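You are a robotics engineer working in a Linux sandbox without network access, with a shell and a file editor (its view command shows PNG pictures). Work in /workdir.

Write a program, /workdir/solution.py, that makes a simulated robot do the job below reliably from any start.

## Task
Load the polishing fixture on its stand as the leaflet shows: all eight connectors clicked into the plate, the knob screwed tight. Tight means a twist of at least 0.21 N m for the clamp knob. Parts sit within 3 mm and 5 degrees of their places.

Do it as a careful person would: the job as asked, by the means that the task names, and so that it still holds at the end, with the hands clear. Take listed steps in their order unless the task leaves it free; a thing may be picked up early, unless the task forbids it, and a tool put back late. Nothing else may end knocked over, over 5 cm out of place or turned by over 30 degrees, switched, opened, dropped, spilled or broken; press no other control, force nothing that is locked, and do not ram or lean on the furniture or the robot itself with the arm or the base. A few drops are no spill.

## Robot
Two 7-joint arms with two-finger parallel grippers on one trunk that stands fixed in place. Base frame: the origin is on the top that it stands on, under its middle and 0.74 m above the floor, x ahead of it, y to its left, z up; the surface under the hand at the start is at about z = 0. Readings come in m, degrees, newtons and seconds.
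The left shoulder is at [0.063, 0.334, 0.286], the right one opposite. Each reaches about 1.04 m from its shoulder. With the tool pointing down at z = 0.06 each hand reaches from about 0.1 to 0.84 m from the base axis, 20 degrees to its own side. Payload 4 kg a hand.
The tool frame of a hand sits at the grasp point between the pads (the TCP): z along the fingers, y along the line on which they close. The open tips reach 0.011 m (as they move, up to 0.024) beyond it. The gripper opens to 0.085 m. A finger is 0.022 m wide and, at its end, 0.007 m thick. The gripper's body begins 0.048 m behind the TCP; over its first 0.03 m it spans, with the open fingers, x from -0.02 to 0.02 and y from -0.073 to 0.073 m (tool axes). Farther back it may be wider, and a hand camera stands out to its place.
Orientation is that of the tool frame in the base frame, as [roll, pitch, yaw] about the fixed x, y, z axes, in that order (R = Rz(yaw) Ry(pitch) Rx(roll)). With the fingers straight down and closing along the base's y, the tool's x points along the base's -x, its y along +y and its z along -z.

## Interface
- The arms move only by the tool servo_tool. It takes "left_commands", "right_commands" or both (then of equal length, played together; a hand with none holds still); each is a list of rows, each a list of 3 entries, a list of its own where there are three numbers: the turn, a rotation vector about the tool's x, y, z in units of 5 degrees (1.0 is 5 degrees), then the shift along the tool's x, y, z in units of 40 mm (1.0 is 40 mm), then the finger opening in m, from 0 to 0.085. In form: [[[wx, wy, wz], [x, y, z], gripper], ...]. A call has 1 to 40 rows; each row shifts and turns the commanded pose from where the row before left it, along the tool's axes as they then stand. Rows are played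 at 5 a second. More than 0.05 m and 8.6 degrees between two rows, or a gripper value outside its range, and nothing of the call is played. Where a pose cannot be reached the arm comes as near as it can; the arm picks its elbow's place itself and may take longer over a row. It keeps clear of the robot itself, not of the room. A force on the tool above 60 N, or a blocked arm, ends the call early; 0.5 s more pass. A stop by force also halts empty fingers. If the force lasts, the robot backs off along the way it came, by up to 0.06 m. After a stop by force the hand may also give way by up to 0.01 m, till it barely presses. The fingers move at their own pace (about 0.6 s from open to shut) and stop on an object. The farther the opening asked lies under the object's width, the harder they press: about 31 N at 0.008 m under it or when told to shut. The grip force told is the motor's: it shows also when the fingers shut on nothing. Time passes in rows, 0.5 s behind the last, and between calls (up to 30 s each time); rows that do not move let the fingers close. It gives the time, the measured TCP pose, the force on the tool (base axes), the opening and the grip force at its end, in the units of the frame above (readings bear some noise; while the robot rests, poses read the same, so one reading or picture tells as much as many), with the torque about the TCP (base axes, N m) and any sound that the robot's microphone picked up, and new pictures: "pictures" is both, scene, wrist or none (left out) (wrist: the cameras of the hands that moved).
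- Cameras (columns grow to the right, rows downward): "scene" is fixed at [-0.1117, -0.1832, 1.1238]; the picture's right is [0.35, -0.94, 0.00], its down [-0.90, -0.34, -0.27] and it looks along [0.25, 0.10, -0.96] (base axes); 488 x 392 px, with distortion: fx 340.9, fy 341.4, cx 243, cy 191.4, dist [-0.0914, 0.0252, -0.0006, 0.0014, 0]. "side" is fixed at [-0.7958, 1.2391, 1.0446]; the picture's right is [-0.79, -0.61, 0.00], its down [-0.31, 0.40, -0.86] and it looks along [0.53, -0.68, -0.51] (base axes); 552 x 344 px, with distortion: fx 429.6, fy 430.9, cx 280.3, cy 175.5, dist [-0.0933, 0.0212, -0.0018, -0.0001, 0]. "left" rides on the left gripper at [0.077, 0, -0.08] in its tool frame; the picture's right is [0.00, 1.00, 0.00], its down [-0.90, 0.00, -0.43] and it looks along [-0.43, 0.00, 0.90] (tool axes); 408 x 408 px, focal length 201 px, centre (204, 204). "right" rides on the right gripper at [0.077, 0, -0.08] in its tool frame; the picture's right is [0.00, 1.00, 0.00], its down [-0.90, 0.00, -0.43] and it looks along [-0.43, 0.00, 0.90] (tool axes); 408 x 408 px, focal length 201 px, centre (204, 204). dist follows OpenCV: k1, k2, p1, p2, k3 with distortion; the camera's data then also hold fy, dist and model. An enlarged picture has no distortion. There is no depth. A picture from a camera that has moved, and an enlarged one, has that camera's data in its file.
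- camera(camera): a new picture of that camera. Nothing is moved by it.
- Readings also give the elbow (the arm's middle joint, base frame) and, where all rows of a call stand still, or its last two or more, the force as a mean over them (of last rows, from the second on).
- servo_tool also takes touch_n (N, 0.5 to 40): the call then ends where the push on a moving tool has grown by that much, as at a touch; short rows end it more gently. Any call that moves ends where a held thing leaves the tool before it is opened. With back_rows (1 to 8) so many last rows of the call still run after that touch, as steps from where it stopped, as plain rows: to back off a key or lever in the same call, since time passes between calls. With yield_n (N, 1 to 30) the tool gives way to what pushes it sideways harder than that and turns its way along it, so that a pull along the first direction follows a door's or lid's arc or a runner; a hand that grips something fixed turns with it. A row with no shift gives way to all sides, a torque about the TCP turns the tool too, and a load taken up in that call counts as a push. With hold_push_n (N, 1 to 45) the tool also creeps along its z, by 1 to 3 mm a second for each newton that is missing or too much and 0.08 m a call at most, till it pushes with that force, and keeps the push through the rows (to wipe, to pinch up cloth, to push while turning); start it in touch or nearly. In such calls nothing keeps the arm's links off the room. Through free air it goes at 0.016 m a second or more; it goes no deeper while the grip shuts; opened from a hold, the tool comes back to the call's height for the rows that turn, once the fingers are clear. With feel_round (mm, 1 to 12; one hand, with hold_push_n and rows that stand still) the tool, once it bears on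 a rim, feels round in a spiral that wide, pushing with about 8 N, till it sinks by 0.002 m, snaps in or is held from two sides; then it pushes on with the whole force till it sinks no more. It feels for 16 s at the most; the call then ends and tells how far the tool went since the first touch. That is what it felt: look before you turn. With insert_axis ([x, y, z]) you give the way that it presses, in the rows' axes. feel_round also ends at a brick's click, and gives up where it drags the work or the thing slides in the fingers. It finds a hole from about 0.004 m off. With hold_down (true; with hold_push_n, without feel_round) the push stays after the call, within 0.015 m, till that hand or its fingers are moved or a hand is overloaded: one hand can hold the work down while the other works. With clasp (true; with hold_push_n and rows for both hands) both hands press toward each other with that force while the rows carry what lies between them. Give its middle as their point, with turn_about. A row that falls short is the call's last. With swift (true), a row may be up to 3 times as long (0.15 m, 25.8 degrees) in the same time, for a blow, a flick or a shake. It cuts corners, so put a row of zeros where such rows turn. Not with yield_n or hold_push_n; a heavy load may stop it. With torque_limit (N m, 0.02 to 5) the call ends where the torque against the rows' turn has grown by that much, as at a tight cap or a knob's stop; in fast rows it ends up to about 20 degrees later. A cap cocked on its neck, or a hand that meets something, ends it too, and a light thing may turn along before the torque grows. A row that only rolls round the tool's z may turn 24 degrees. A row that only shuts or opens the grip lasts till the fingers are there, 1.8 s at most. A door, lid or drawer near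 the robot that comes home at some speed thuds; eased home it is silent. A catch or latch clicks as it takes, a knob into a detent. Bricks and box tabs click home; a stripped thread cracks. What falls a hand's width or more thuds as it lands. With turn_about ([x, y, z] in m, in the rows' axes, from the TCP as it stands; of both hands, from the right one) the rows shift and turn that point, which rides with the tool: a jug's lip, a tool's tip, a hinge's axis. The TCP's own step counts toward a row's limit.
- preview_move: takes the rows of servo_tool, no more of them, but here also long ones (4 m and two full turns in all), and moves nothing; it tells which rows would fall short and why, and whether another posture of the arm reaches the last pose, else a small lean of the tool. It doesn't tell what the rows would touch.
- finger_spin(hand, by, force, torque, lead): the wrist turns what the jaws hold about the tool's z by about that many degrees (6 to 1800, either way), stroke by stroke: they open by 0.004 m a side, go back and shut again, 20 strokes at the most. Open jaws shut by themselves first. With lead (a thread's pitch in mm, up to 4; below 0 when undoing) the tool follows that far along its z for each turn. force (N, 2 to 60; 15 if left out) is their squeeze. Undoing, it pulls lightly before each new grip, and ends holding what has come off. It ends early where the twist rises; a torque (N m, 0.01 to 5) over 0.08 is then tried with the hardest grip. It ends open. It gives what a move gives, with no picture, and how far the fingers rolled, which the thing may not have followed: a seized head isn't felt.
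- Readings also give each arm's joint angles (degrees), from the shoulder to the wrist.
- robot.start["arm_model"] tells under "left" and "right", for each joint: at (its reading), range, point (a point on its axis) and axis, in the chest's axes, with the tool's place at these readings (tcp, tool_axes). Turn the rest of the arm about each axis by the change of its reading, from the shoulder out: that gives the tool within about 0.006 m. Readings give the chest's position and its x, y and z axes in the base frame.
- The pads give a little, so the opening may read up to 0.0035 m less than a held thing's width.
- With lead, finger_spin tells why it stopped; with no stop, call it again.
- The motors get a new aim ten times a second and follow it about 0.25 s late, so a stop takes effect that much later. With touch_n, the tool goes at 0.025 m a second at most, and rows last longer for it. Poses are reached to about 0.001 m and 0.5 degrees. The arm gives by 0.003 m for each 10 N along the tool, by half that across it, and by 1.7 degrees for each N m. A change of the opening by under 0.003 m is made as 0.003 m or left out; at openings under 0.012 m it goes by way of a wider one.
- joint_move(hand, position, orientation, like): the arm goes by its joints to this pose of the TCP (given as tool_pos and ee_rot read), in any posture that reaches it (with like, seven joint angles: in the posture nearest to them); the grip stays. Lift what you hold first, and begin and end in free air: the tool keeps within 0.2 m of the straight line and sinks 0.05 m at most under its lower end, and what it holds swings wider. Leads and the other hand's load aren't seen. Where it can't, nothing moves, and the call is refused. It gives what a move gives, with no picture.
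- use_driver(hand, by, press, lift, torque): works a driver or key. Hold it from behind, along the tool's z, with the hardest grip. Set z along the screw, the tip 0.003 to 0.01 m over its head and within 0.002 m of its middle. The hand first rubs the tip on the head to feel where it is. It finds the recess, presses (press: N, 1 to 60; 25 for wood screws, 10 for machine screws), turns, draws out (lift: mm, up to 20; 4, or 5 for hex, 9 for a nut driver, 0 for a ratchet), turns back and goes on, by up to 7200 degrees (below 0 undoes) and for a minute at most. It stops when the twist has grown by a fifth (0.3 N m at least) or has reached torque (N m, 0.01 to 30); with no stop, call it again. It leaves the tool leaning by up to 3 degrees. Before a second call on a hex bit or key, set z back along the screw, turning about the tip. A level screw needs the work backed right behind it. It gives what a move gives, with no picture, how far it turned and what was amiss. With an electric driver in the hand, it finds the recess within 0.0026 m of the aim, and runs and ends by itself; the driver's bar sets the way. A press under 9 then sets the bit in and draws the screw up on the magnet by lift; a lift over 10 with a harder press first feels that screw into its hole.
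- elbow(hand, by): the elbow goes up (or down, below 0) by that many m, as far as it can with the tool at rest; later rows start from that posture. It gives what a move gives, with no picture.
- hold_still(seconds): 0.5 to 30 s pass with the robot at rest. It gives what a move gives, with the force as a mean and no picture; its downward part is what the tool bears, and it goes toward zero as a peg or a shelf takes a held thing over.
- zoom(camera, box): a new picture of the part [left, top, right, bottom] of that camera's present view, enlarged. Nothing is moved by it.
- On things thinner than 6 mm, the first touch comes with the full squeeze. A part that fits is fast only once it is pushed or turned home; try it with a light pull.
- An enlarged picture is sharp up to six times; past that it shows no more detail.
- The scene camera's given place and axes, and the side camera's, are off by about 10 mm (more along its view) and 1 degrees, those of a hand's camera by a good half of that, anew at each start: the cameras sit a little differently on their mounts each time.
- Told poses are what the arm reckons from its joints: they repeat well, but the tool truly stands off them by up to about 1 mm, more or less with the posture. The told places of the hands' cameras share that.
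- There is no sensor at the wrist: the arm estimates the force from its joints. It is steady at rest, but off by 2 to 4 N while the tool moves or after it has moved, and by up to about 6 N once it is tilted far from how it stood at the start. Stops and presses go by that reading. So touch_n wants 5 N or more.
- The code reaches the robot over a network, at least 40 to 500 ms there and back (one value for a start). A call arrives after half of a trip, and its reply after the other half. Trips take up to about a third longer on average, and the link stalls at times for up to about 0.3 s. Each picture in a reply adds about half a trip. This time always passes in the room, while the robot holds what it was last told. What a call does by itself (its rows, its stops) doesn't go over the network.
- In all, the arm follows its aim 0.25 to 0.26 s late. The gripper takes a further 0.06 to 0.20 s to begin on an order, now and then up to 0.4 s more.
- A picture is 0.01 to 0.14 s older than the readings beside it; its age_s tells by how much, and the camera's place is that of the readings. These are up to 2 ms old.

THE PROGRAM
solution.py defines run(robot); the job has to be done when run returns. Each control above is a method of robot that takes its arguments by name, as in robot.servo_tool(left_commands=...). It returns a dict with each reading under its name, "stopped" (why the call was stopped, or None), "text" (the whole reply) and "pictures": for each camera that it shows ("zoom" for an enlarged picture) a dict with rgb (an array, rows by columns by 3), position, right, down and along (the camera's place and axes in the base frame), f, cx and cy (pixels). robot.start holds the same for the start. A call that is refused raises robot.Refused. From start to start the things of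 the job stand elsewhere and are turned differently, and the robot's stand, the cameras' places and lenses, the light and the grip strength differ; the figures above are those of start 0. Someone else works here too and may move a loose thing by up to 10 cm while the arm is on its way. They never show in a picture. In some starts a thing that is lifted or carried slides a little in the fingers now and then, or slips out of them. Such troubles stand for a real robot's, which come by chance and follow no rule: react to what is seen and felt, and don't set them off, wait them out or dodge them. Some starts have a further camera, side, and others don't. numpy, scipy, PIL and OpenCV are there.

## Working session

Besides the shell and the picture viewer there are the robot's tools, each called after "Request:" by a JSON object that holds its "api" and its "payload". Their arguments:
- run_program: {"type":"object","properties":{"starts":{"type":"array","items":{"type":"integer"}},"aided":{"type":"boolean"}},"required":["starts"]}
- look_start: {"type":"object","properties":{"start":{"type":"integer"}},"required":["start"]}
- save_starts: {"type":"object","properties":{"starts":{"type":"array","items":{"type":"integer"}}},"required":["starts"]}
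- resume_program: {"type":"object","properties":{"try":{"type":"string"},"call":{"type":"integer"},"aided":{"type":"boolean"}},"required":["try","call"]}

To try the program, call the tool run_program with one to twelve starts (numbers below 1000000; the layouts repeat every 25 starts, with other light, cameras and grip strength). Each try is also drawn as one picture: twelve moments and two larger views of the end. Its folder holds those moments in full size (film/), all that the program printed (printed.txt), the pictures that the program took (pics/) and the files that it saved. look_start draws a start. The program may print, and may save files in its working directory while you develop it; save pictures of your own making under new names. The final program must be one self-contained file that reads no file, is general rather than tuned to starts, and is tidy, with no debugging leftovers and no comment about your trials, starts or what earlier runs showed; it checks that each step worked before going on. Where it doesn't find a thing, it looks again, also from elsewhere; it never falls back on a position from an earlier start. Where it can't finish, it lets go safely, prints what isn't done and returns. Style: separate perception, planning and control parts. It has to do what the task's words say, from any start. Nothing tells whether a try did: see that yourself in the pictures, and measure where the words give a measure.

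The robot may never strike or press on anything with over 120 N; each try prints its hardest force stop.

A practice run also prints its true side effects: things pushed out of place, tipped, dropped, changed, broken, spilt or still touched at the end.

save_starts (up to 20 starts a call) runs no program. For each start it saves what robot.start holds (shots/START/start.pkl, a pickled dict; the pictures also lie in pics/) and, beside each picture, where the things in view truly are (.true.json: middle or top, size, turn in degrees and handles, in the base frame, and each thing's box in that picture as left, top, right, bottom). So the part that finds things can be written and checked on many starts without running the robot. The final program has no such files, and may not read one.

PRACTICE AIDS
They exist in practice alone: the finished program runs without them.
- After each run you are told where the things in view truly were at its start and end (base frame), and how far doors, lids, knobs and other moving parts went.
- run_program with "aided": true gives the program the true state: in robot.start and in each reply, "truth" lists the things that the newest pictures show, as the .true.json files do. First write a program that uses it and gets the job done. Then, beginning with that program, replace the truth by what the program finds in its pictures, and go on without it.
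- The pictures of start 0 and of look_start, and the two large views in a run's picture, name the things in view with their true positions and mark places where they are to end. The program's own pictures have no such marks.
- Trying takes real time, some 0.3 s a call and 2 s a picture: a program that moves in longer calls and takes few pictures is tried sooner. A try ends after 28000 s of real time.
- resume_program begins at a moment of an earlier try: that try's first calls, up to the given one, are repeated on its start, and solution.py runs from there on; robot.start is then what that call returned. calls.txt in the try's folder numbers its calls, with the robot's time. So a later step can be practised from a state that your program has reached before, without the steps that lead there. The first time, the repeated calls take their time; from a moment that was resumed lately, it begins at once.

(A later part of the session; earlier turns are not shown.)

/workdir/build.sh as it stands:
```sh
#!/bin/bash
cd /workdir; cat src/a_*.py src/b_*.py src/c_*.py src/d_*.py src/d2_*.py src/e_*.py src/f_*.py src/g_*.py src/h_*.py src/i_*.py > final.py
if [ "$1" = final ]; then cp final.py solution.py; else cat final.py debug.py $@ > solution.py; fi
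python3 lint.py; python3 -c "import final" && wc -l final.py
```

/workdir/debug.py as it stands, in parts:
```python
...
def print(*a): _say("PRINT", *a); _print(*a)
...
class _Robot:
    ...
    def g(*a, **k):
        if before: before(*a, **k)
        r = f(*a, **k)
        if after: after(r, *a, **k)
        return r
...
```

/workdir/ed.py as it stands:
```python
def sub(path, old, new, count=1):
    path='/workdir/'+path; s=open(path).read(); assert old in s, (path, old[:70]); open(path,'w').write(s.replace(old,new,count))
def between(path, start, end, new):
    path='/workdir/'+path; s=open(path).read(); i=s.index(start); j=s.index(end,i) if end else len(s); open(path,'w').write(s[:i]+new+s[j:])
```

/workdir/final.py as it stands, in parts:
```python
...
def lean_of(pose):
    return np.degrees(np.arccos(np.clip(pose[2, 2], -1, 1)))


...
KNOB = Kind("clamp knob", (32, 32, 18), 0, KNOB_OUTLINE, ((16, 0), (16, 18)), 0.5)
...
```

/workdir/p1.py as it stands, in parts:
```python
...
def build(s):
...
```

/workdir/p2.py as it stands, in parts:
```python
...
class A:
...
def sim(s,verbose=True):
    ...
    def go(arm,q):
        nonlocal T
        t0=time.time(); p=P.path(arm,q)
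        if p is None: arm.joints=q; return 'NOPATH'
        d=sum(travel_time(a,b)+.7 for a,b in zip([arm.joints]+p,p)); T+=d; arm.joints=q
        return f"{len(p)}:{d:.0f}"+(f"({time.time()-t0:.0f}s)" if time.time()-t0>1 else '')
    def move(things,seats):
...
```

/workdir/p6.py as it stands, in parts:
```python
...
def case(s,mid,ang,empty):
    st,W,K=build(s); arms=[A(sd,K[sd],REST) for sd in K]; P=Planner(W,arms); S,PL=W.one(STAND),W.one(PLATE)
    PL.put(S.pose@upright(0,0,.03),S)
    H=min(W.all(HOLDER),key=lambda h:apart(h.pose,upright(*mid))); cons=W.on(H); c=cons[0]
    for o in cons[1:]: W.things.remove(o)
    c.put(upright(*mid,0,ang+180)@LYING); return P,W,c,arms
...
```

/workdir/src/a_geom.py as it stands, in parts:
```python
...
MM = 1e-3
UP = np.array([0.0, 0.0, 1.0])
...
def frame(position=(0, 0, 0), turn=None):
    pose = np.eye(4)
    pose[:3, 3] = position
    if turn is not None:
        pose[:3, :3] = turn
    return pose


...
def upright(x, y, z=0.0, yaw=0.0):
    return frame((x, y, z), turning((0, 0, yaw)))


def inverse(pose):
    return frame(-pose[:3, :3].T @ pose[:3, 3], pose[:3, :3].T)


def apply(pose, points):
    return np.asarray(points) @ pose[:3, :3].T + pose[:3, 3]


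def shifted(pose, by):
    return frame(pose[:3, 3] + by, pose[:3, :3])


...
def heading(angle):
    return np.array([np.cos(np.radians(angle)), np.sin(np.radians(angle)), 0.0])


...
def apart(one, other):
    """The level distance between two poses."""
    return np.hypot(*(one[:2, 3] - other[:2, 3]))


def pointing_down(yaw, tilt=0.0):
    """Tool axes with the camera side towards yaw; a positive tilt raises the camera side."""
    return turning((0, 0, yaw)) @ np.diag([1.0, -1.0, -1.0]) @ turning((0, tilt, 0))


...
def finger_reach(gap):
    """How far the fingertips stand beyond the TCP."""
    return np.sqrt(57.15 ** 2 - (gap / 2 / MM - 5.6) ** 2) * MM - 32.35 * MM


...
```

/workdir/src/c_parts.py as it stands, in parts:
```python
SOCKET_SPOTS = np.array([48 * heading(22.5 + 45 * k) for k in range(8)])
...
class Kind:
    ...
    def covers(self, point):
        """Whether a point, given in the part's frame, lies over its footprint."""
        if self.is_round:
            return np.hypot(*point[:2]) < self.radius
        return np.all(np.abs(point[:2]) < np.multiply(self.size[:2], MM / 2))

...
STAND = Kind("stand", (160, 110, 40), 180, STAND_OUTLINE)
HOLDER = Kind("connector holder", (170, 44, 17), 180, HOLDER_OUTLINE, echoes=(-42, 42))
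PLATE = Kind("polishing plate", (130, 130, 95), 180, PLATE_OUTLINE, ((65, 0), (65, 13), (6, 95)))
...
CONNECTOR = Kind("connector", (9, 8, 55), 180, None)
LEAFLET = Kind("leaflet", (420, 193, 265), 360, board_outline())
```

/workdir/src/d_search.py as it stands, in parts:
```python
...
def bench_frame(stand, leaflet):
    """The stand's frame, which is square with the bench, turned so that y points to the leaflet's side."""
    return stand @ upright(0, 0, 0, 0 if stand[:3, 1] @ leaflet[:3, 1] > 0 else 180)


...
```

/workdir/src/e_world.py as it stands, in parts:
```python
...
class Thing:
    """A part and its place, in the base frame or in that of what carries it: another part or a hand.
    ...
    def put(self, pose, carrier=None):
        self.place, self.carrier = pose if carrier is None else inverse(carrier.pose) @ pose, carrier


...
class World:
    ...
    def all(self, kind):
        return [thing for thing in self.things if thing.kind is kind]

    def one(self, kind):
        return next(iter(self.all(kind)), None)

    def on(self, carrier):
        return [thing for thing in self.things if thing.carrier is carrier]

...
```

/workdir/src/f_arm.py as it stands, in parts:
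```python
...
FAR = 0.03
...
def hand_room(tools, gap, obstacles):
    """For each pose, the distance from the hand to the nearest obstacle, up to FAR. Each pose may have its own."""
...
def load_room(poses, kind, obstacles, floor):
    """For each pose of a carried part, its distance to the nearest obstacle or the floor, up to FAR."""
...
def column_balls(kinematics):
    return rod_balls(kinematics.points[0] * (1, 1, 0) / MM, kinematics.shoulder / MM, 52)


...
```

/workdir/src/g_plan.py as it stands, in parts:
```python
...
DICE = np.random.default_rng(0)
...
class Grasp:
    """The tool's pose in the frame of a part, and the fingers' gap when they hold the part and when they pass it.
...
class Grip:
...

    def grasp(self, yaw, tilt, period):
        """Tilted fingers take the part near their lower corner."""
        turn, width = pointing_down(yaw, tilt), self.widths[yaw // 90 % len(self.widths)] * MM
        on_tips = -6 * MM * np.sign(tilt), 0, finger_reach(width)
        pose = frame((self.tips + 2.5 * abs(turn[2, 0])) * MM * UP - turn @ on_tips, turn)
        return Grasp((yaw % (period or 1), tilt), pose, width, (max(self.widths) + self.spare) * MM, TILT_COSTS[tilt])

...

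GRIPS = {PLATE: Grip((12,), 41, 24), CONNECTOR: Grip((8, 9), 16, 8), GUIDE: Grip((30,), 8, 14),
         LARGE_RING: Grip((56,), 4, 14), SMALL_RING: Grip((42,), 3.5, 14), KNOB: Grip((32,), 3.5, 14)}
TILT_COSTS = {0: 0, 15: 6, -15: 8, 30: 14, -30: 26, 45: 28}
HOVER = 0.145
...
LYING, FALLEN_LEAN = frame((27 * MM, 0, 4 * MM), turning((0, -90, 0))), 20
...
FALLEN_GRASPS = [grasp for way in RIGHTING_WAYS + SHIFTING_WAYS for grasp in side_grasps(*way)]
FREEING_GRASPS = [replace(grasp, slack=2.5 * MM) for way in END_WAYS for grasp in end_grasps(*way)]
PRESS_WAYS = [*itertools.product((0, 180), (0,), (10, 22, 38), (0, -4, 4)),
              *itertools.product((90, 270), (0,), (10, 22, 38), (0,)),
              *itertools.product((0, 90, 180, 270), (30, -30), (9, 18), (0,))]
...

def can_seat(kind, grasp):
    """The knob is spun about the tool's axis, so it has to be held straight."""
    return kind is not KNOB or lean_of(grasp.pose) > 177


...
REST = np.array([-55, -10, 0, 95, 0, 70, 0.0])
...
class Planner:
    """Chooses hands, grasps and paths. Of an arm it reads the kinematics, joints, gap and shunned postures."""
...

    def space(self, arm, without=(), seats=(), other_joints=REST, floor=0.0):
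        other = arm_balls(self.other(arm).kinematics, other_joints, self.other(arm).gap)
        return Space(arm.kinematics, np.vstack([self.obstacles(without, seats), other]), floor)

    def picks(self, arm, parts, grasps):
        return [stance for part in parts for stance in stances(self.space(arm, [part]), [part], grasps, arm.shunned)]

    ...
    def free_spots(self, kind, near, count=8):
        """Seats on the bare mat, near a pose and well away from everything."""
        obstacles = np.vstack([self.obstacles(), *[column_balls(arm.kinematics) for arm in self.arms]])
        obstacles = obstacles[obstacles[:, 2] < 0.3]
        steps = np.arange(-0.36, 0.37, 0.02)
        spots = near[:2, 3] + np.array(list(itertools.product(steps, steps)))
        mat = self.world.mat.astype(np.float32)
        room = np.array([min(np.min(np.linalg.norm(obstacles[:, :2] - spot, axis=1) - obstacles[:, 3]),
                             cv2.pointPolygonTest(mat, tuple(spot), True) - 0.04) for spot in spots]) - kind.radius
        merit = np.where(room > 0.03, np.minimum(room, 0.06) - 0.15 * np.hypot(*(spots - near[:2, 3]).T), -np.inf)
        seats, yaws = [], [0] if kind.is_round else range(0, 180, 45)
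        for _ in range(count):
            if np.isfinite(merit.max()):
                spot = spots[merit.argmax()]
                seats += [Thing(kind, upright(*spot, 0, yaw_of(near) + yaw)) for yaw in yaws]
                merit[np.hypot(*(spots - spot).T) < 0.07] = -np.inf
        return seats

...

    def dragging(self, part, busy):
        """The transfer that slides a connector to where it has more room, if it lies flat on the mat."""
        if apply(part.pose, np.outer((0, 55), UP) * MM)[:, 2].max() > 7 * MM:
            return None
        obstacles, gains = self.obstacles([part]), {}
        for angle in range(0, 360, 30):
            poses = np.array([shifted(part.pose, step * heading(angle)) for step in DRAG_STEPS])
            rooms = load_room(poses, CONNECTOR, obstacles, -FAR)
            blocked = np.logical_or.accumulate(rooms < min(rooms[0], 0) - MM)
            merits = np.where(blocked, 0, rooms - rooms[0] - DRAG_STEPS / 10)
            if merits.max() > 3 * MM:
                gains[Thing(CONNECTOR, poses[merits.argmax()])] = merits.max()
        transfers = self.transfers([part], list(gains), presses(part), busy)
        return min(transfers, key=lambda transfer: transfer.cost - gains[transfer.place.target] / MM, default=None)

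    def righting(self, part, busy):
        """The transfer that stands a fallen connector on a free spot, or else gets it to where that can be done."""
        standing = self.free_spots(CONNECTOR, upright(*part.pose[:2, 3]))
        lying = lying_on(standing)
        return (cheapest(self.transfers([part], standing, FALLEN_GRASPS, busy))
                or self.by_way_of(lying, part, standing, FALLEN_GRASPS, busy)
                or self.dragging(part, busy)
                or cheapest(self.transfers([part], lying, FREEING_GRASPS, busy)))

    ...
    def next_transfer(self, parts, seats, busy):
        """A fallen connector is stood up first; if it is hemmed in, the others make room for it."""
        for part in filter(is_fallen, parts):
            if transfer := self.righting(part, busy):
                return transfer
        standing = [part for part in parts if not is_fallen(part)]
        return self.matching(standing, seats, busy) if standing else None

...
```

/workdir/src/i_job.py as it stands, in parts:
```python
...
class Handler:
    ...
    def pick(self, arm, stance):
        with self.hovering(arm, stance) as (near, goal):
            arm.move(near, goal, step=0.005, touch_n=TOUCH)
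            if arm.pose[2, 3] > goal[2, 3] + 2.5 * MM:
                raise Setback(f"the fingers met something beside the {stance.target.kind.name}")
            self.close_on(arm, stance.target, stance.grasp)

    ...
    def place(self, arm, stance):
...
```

```bash
cd /workdir && cat > t.py <<'EOF'
from ed import *
between('src/g_plan.py','PRESS_WAYS =','def can_seat(','''PRESS_WAYS = list(itertools.product(range(0, 360, 45), (0, 30, -30, 45), (10, 22, 38), (0, -4, 4)))
DRAG_STEPS = np.arange(0, 46, 5) * MM


def presses(part):
    """Grasps in which the shut fingers bear on a lying connector, some mm from its foot and off its middle.

    Tilted fingers bear with an edge, which had best lie across it. The costs vary by chance, so that a grasp
    that slides off isn't tried over and over.
    """
    axis, grasps = np.degrees(np.arctan2(part.pose[1, 2], part.pose[0, 2])), []
    for yaw, tilt, along, aside in PRESS_WAYS:
        turn = pointing_down(axis + yaw, tilt)
        spot = apply(part.pose, along * MM * UP) + (aside * heading(axis + 90) + 2 * UP) * MM
        pose = inverse(part.pose) @ frame(spot - turn @ (-9 * MM * np.sign(tilt), 0, finger_reach(0)), turn)
        risk = (abs(aside) + along / 10) * (1 + 3 * bool(tilt) * heading(yaw)[1] ** 2)
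        grasps.append(Grasp((yaw, tilt, along, aside), pose, 0, 0, abs(tilt) / 2 + risk + 6 * DICE.random(), 1.5 * MM))
    return grasps


''')
between('src/g_plan.py','    def dragging(','    def righting(','''    def dragging(self, part, busy):
        """The transfer that slides a connector to where it has more room, if it lies flat on the mat.

        Things count as the wider the taller they are, as the hand is.
        """
        if apply(part.pose, np.outer((0, 55), UP) * MM)[:, 2].max() > 7 * MM:
            return None
        obstacles, gains = self.clutter([part], 0.12), {}
        shadows = obstacles * (1, 1, 0, 1) + np.outer(obstacles[:, 2], (0, 0, 0, 0.3))
        for angle in range(0, 360, 15):
            poses = np.array([shifted(part.pose, step * heading(angle)) for step in DRAG_STEPS])
            rooms, hand_rooms = (load_room(poses, CONNECTOR, group, -FAR) for group in (obstacles, shadows))
            blocked = np.logical_or.accumulate(rooms < min(rooms[0], 0) - MM)
            merits = np.where(blocked, 0, hand_rooms - hand_rooms[0] - DRAG_STEPS / 20)
            if merits.max() > 2 * MM:
                gains[Thing(CONNECTOR, poses[merits.argmax()])] = merits.max()
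        transfers = self.transfers([part], sorted(gains, key=gains.get)[-4:], presses(part), busy)
        return min(transfers, key=lambda transfer: transfer.cost - gains[transfer.place.target] / MM, default=None)

''')
sub('src/g_plan.py','''        obstacles = np.vstack([self.obstacles(), *[column_balls(arm.kinematics) for arm in self.arms]])
        obstacles = obstacles[obstacles[:, 2] < 0.3]
        steps = np.arange(-0.36, 0.37, 0.02)
''','''        obstacles, steps = self.clutter([], 0.3), np.arange(-0.36, 0.37, 0.02)
''')
sub('src/g_plan.py','''    def space(self, arm,''','''    def clutter(self, without, height):
        """The obstacles and the arms' columns, up to this height."""
        obstacles = np.vstack([self.obstacles(without), *[column_balls(arm.kinematics) for arm in self.arms]])
        return obstacles[obstacles[:, 2] < height]

    def space(self, arm,''')
EOF
python3 t.py; ./build.sh | tail -3; cat > p8.py <<'EOF'
# planned recovery of connectors that lie near the holders
from p2 import *
rng=np.random.default_rng(5); res=[]
def chain(P,c,arms):
    out=[]
    for k in range(6):
        if any(P.picks(arm,[c],FALLEN_GRASPS) for arm in arms): return True,out
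        t0=time.time(); d=P.dragging(c,None)
        if not d: return any(P.picks(arm,[c],FREEING_GRASPS) for arm in arms),out+['end']
        out.append((d.pick.grasp.way,round(apart(d.place.target.pose,c.pose)*1e3),f"{time.time()-t0:.0f}s")); c.put(d.place.target.pose)
    return False,out
if sys.argv[1]=='c':
    from p6 import case
    for s,mid,ang in ((7,(.3466,-.4277),-91),(18,(.1231,-.3815),7),(18,(.2358,-.2784),74)):
        P,W,c,arms=case(s,mid,ang,1); print(s,chain(P,c,arms))
    sys.exit()
for s in eval(sys.argv[1]):
    st,W,K=build(s); arms=[A(sd,K[sd],REST) for sd in K]; P=Planner(W,arms); S,PL=W.one(STAND),W.one(PLATE)
    for a in arms: a.gap=.017
    PL.put(S.pose@upright(0,0,.03),S)
    B=inverse(bench_frame(S.pose,W.one(LEAFLET).pose)); far=lambda t:-(B@t.pose)[1,3]
    socks=sorted([Thing(CONNECTOR,frame((sp+3*UP)*MM),PL) for sp in SOCKET_SPOTS],key=far)
    for H,sk in zip(sorted(W.all(HOLDER),key=far),(socks[:4],socks[4:])):
        cons=W.on(H)
        for c in cons: c.put(sk[cons.index(c)].pose,PL)
        c=cons[-1]; keep=c.place
        for rep in range(6):
            T=H if rep<5 else S; L,Wd=np.array(T.kind.size[:2])/2
            for _ in range(5000):
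                pose=T.pose@upright(*(rng.uniform(-1,1,2)*(L+60,Wd+60)*MM),0,rng.random()*360 if rng.random()<.7 else rng.normal(0,12)+180*rng.integers(2))@LYING
                c.put(pose); r=load_room(pose[None],CONNECTOR,P.clutter([c],.1),-1)[0]
                pts=apply(pose,np.outer((0,27,55),UP)*MM)
                if -.003<r<.02 and not any(t.kind.covers(apply(inverse(t.pose),q)) for t in W.things if t.kind is not CONNECTOR and t.carrier is None for q in pts): break
            ok,out=chain(P,c,arms); res.append((ok,bool(out)))
            if not ok or len(out)>1: print(s,T.kind.name[:5],ok,out,apply(pose,(0,0,.0275)).round(3)[:2],flush=True)
        c.place,c.carrier=keep,PL
print(len(res),np.mean(res,axis=0))
EOF
python3 p8.py c; (timeout 520 python3 p8.py "[0,2,4,6,7,11]" > p5a.txt 2>&1 &) ; timeout 520 python3 p8.py "[18,3,9,13,15,16]" > p5b.txt 2>&1; sleep 15; cat p5a.txt p5b.txt | cut -c1-230
```

```text
long lines []
DUPLICATES []
2356 final.py
7 (True, [((270, 0, 10, -4), 40, '1s'), 'end'])
18 (True, [((315, -30, 38, 0), 45, '1s')])
18 (True, [((180, 0, 22, 4), 40, '3s')])
2 conne False [((45, 0, 10, -4), 20, '1s'), 'end'] [ 0.2 -0.3]
7 conne True [((45, -30, 38, 0), 45, '1s'), ((0, 0, 38, 0), 30, '3s')] [ 0.12 -0.27]
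72 [0.99 0.15]
13 conne True [((45, 45, 10, 0), 45, '2s'), ((180, 0, 10, 0), 45, '5s')] [ 0.07 -0.01]
15 conne False ['end'] [ 0.12 -0.32]
16 conne True [((315, -30, 38, 0), 20, '2s'), 'end'] [ 0.17 -0.33]
72 [0.99 0.15]
```

```bash
cd /workdir && cat > t.py <<'EOF'
from ed import *
between('src/g_plan.py','    def grasp(self, yaw, tilt, period):','GRIPS = {','''    def grasp(self, yaw, hold, period):
        """A hold is the fingers' tilt, and how many mm off their middle they take the part: at the lower corner."""
        turn, width = pointing_down(yaw, hold[0]), self.widths[yaw // 90 % len(self.widths)] * MM
        on_tips = hold[1] * MM, 0, finger_reach(width)
        pose = frame((self.tips + 2.5 * abs(turn[2, 0])) * MM * UP - turn @ on_tips, turn)
        return Grasp((yaw % (period or 1), hold), pose, width, (max(self.widths) + self.spare) * MM, HOLD_COSTS[hold])

    def grasps(self, period):
        yaws = range(0, 360, 15 if len(self.widths) == 1 else 90)
        return [self.grasp(yaw, hold, period) for yaw in yaws for hold in HOLD_COSTS]


''')
between('src/g_plan.py','TILT_COSTS = {','HOVER =','''HOLD_COSTS = {(0, 0): 0, (15, -6): 6, (-15, 6): 8, (30, -6): 14, (-30, 6): 26, (45, -6): 28, (0, -6): 27, (0, 6): 27}
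''')
sub('src/g_plan.py','return kind is not KNOB or lean_of(grasp.pose) > 177','return kind is not KNOB or grasp.way[1] == (0, 0)')
EOF
python3 t.py; ./build.sh | tail -3; grep -n TILT_COSTS final.py; cat > p9.py <<'EOF'
from p2 import *
st,W,K=build(4); arms=[A(sd,K[sd],REST) for sd in K]; P=Planner(W,arms); S,PL=W.one(STAND),W.one(PLATE)
PL.put(S.pose@upright(0,0,.03),S)
H=min(W.all(HOLDER),key=lambda h:apart(h.pose,upright(.214,-.153))); cons=sorted(W.on(H),key=lambda c:apart(c.pose,upright(.221,-.173)))
for o in cons[2:]: W.things.remove(o)
cons[1].put(upright(.2064,-.1618,.008,-70))
B=inverse(bench_frame(S.pose,W.one(LEAFLET).pose)); socks=sorted([Thing(CONNECTOR,frame((sp+3*UP)*MM),PL) for sp in SOCKET_SPOTS],key=lambda t:-(B@t.pose)[1,3])
t=P.next_transfer(cons[:2],socks[:2],None); print(t and (t.arm.side,t.pick.grasp.way,t.pick.target.pose[:3,3],t.cost))
EOF
python3 p9.py; (timeout 500 python3 p2.py "[0,2,4,7]" > p5a.txt 2>&1 &) ; timeout 500 python3 p2.py "[9,13,16,18]" > p5b.txt 2>&1; sleep 10; cat p5a.txt p5b.txt | cut -c1-700
```

```text
long lines []
DUPLICATES []
2356 final.py
None
== 0 [ 0.25 -0.  ] travel 117 cpu 24 stage/switch/tilted [0, 4, 6] helps
== 2 [ 0.25 -0.24] travel 176 cpu 31 stage/switch/tilted [1, 6, 7] helps
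== 4 [0.21 0.05] travel 124 cpu 24 stage/switch/tilted [0, 3, 6] helps
== 7 [ 0.25 -0.2 ] travel 199 cpu 46 stage/switch/tilted [3, 8, 6] helps
== 9 [ 0.25 -0.  ] travel 137 cpu 40 stage/switch/tilted [1, 4, 4] helps
== 13 [0.2 0.1] travel 106 cpu 22 stage/switch/tilted [0, 3, 1] helps
== 16 [ 0.25 -0.2 ] travel 173 cpu 33 stage/switch/tilted [2, 8, 7] helps
== 18 [ 0.25 -0.1 ] travel 124 cpu 20 stage/switch/tilted [0, 3, 4] helps
```

```bash
cd /workdir && cat >> p9.py <<'EOF'
gs=GRIPS[CONNECTOR].grasps(180)
for c in cons[:2]:
    ob=P.obstacles([c]); print(c.pose[:3,3], sorted({p.grasp.way for a in arms for p in P.picks(a,[c],gs)}))
    print([(g.way,round(min(hand_room(np.array([shifted(c.pose@g.pose,h*UP) for h in (0,.01,.02,.04)]),g.opening,ob))*1e3,1)) for g in gs if g.way[1][0]==0])
EOF
python3 p9.py | cut -c1-600; grep -n "PICK\|PLACE\|fit#.*holder" runs/040_start4/debug.txt | awk -F'[][ ]' '$2>=70 && $2<=119' | cut -c1-140 | tail -12
```

```text
None
[ 0.22 -0.17  0.01] []
[((0, (0, 0)), np.float64(-1.5)), ((0, (0, -6)), np.float64(-0.1)), ((0, (0, 6)), np.float64(-5.8)), ((90, (0, 0)), np.float64(-5.8)), ((90, (0, -6)), np.float64(-0.7)), ((90, (0, 6)), np.float64(-5.8)), ((0, (0, 0)), np.float64(-1.5)), ((0, (0, -6)), np.float64(-5.8)), ((0, (0, 6)), np.float64(-0.1)), ((90, (0, 0)), np.float64(-5.8)), ((90, (0, -6)), np.float64(-5.8)), ((90, (0, 6)), np.float64(-0.7))]
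[ 0.21 -0.16  0.01] []
[((0, (0, 0)), np.float64(-1.5)), ((0, (0, -6)), np.float64(-5.8)), ((0, (0, 6)), np.float64(-0.1)), ((90, (0, 0)), np.float64(-5.8)), ((90, (0, -6)), np.float64(-5.8)), ((90, (0, 6)), np.float64(-0.7)), ((0, (0, 0)), np.float64(-1.5)), ((0, (0, -6)), np.float64(-0.1)), ((0, (0, 6)), np.float64(-5.8)), ((90, (0, 0)), np.float64(-5.8)), ((90, (0, -6)), np.float64(-0.7)), ((90, (0, 6)), np.float64(-5.8))]
69:[74 t107] PICK connector right (0, 15) c1 [ 207.02 -133.64    7.31]
71:[77 t110]   fit#44 connector holder [ 213.96 -152.47    0.31] d[-0.33  0.87  0.31] y110.1 s0.97/0.96
73:[80 t113]   fit#45 connector holder [ 214.22 -153.39   -0.85] d[ 0.26 -0.92 -0.85] y110.1 s0.97/0.91
87:[95 t132] PICK connector right (90, -15) c1 [ 235.9  -212.55    7.15]
89:[98 t142]   fit#53 connector holder [ 213.96 -153.07    0.04] d[-0.26  0.33  0.04] y110.0 s0.96/1.00
91:[101 t145]   fit#54 connector holder [ 213.86 -153.     -0.85] d[-0.1   0.07 -0.85] y110.0 s0.93/1.00
95:[104 t152] PLACE connector right (90, -15) c1 [249.28  30.89  33.46] 
145:[119 t173] PICK connector right (0, 0) c2 [ 69.48 -64.05   7.67]
```

```bash
cd /workdir; ls; ./build.sh | tail -3; wc -l final.py solution.py
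```

```text
base0.py
build.sh
cal0.pkl
cals.pkl
clicks.py
debug.py
debug.txt
dev.py
ed.py
emb.py
exp.py
exp_drag.py
exp_drop2.py
exp_drop3.py
exp_jm.py
fb.py
final.py
fit0.py
found.pkl
held_cases.pkl
hv.py
j1.py
j2.py
k1.py
lay.py
lint.py
lv.py
m1.py
m10.py
m11.py
m12.py
m13.py
m14.py
m15.py
m16.py
m17.py
m18.py
m19.py
m2.py
m20.py
m21.py
m22.py
m23.py
m24.py
m25.py
m26.py
m27.py
m28.py
m29.py
m3.py
m30.py
m31.py
m32.py
m33.py
m34.py
m35.py
m36.py
m37.py
m38.py
m39.py
m4.py
m40.py
m41.py
m42.py
m43.py
m5.py
m6.py
m7.py
m8.py
m9.py
mkx.py
mounts.py
old
p1.py
p2.py
p3.py
p4.py
p5.py
p5a.txt
p5b.txt
p6.py
p7.py
p8.py
p9.py
par0.pkl
pics
runs
s1.py
s2.py
s2a.txt
s2b.txt
s3.py
s4.py
s5.py
shots
show.py
sm.py
solution.py
src
start0
t.py
tools.py
v
walls.pkl
xbase.py
long lines []
DUPLICATES []
2356 final.py
  2356 final.py
  2425 solution.py
  4781 total
```

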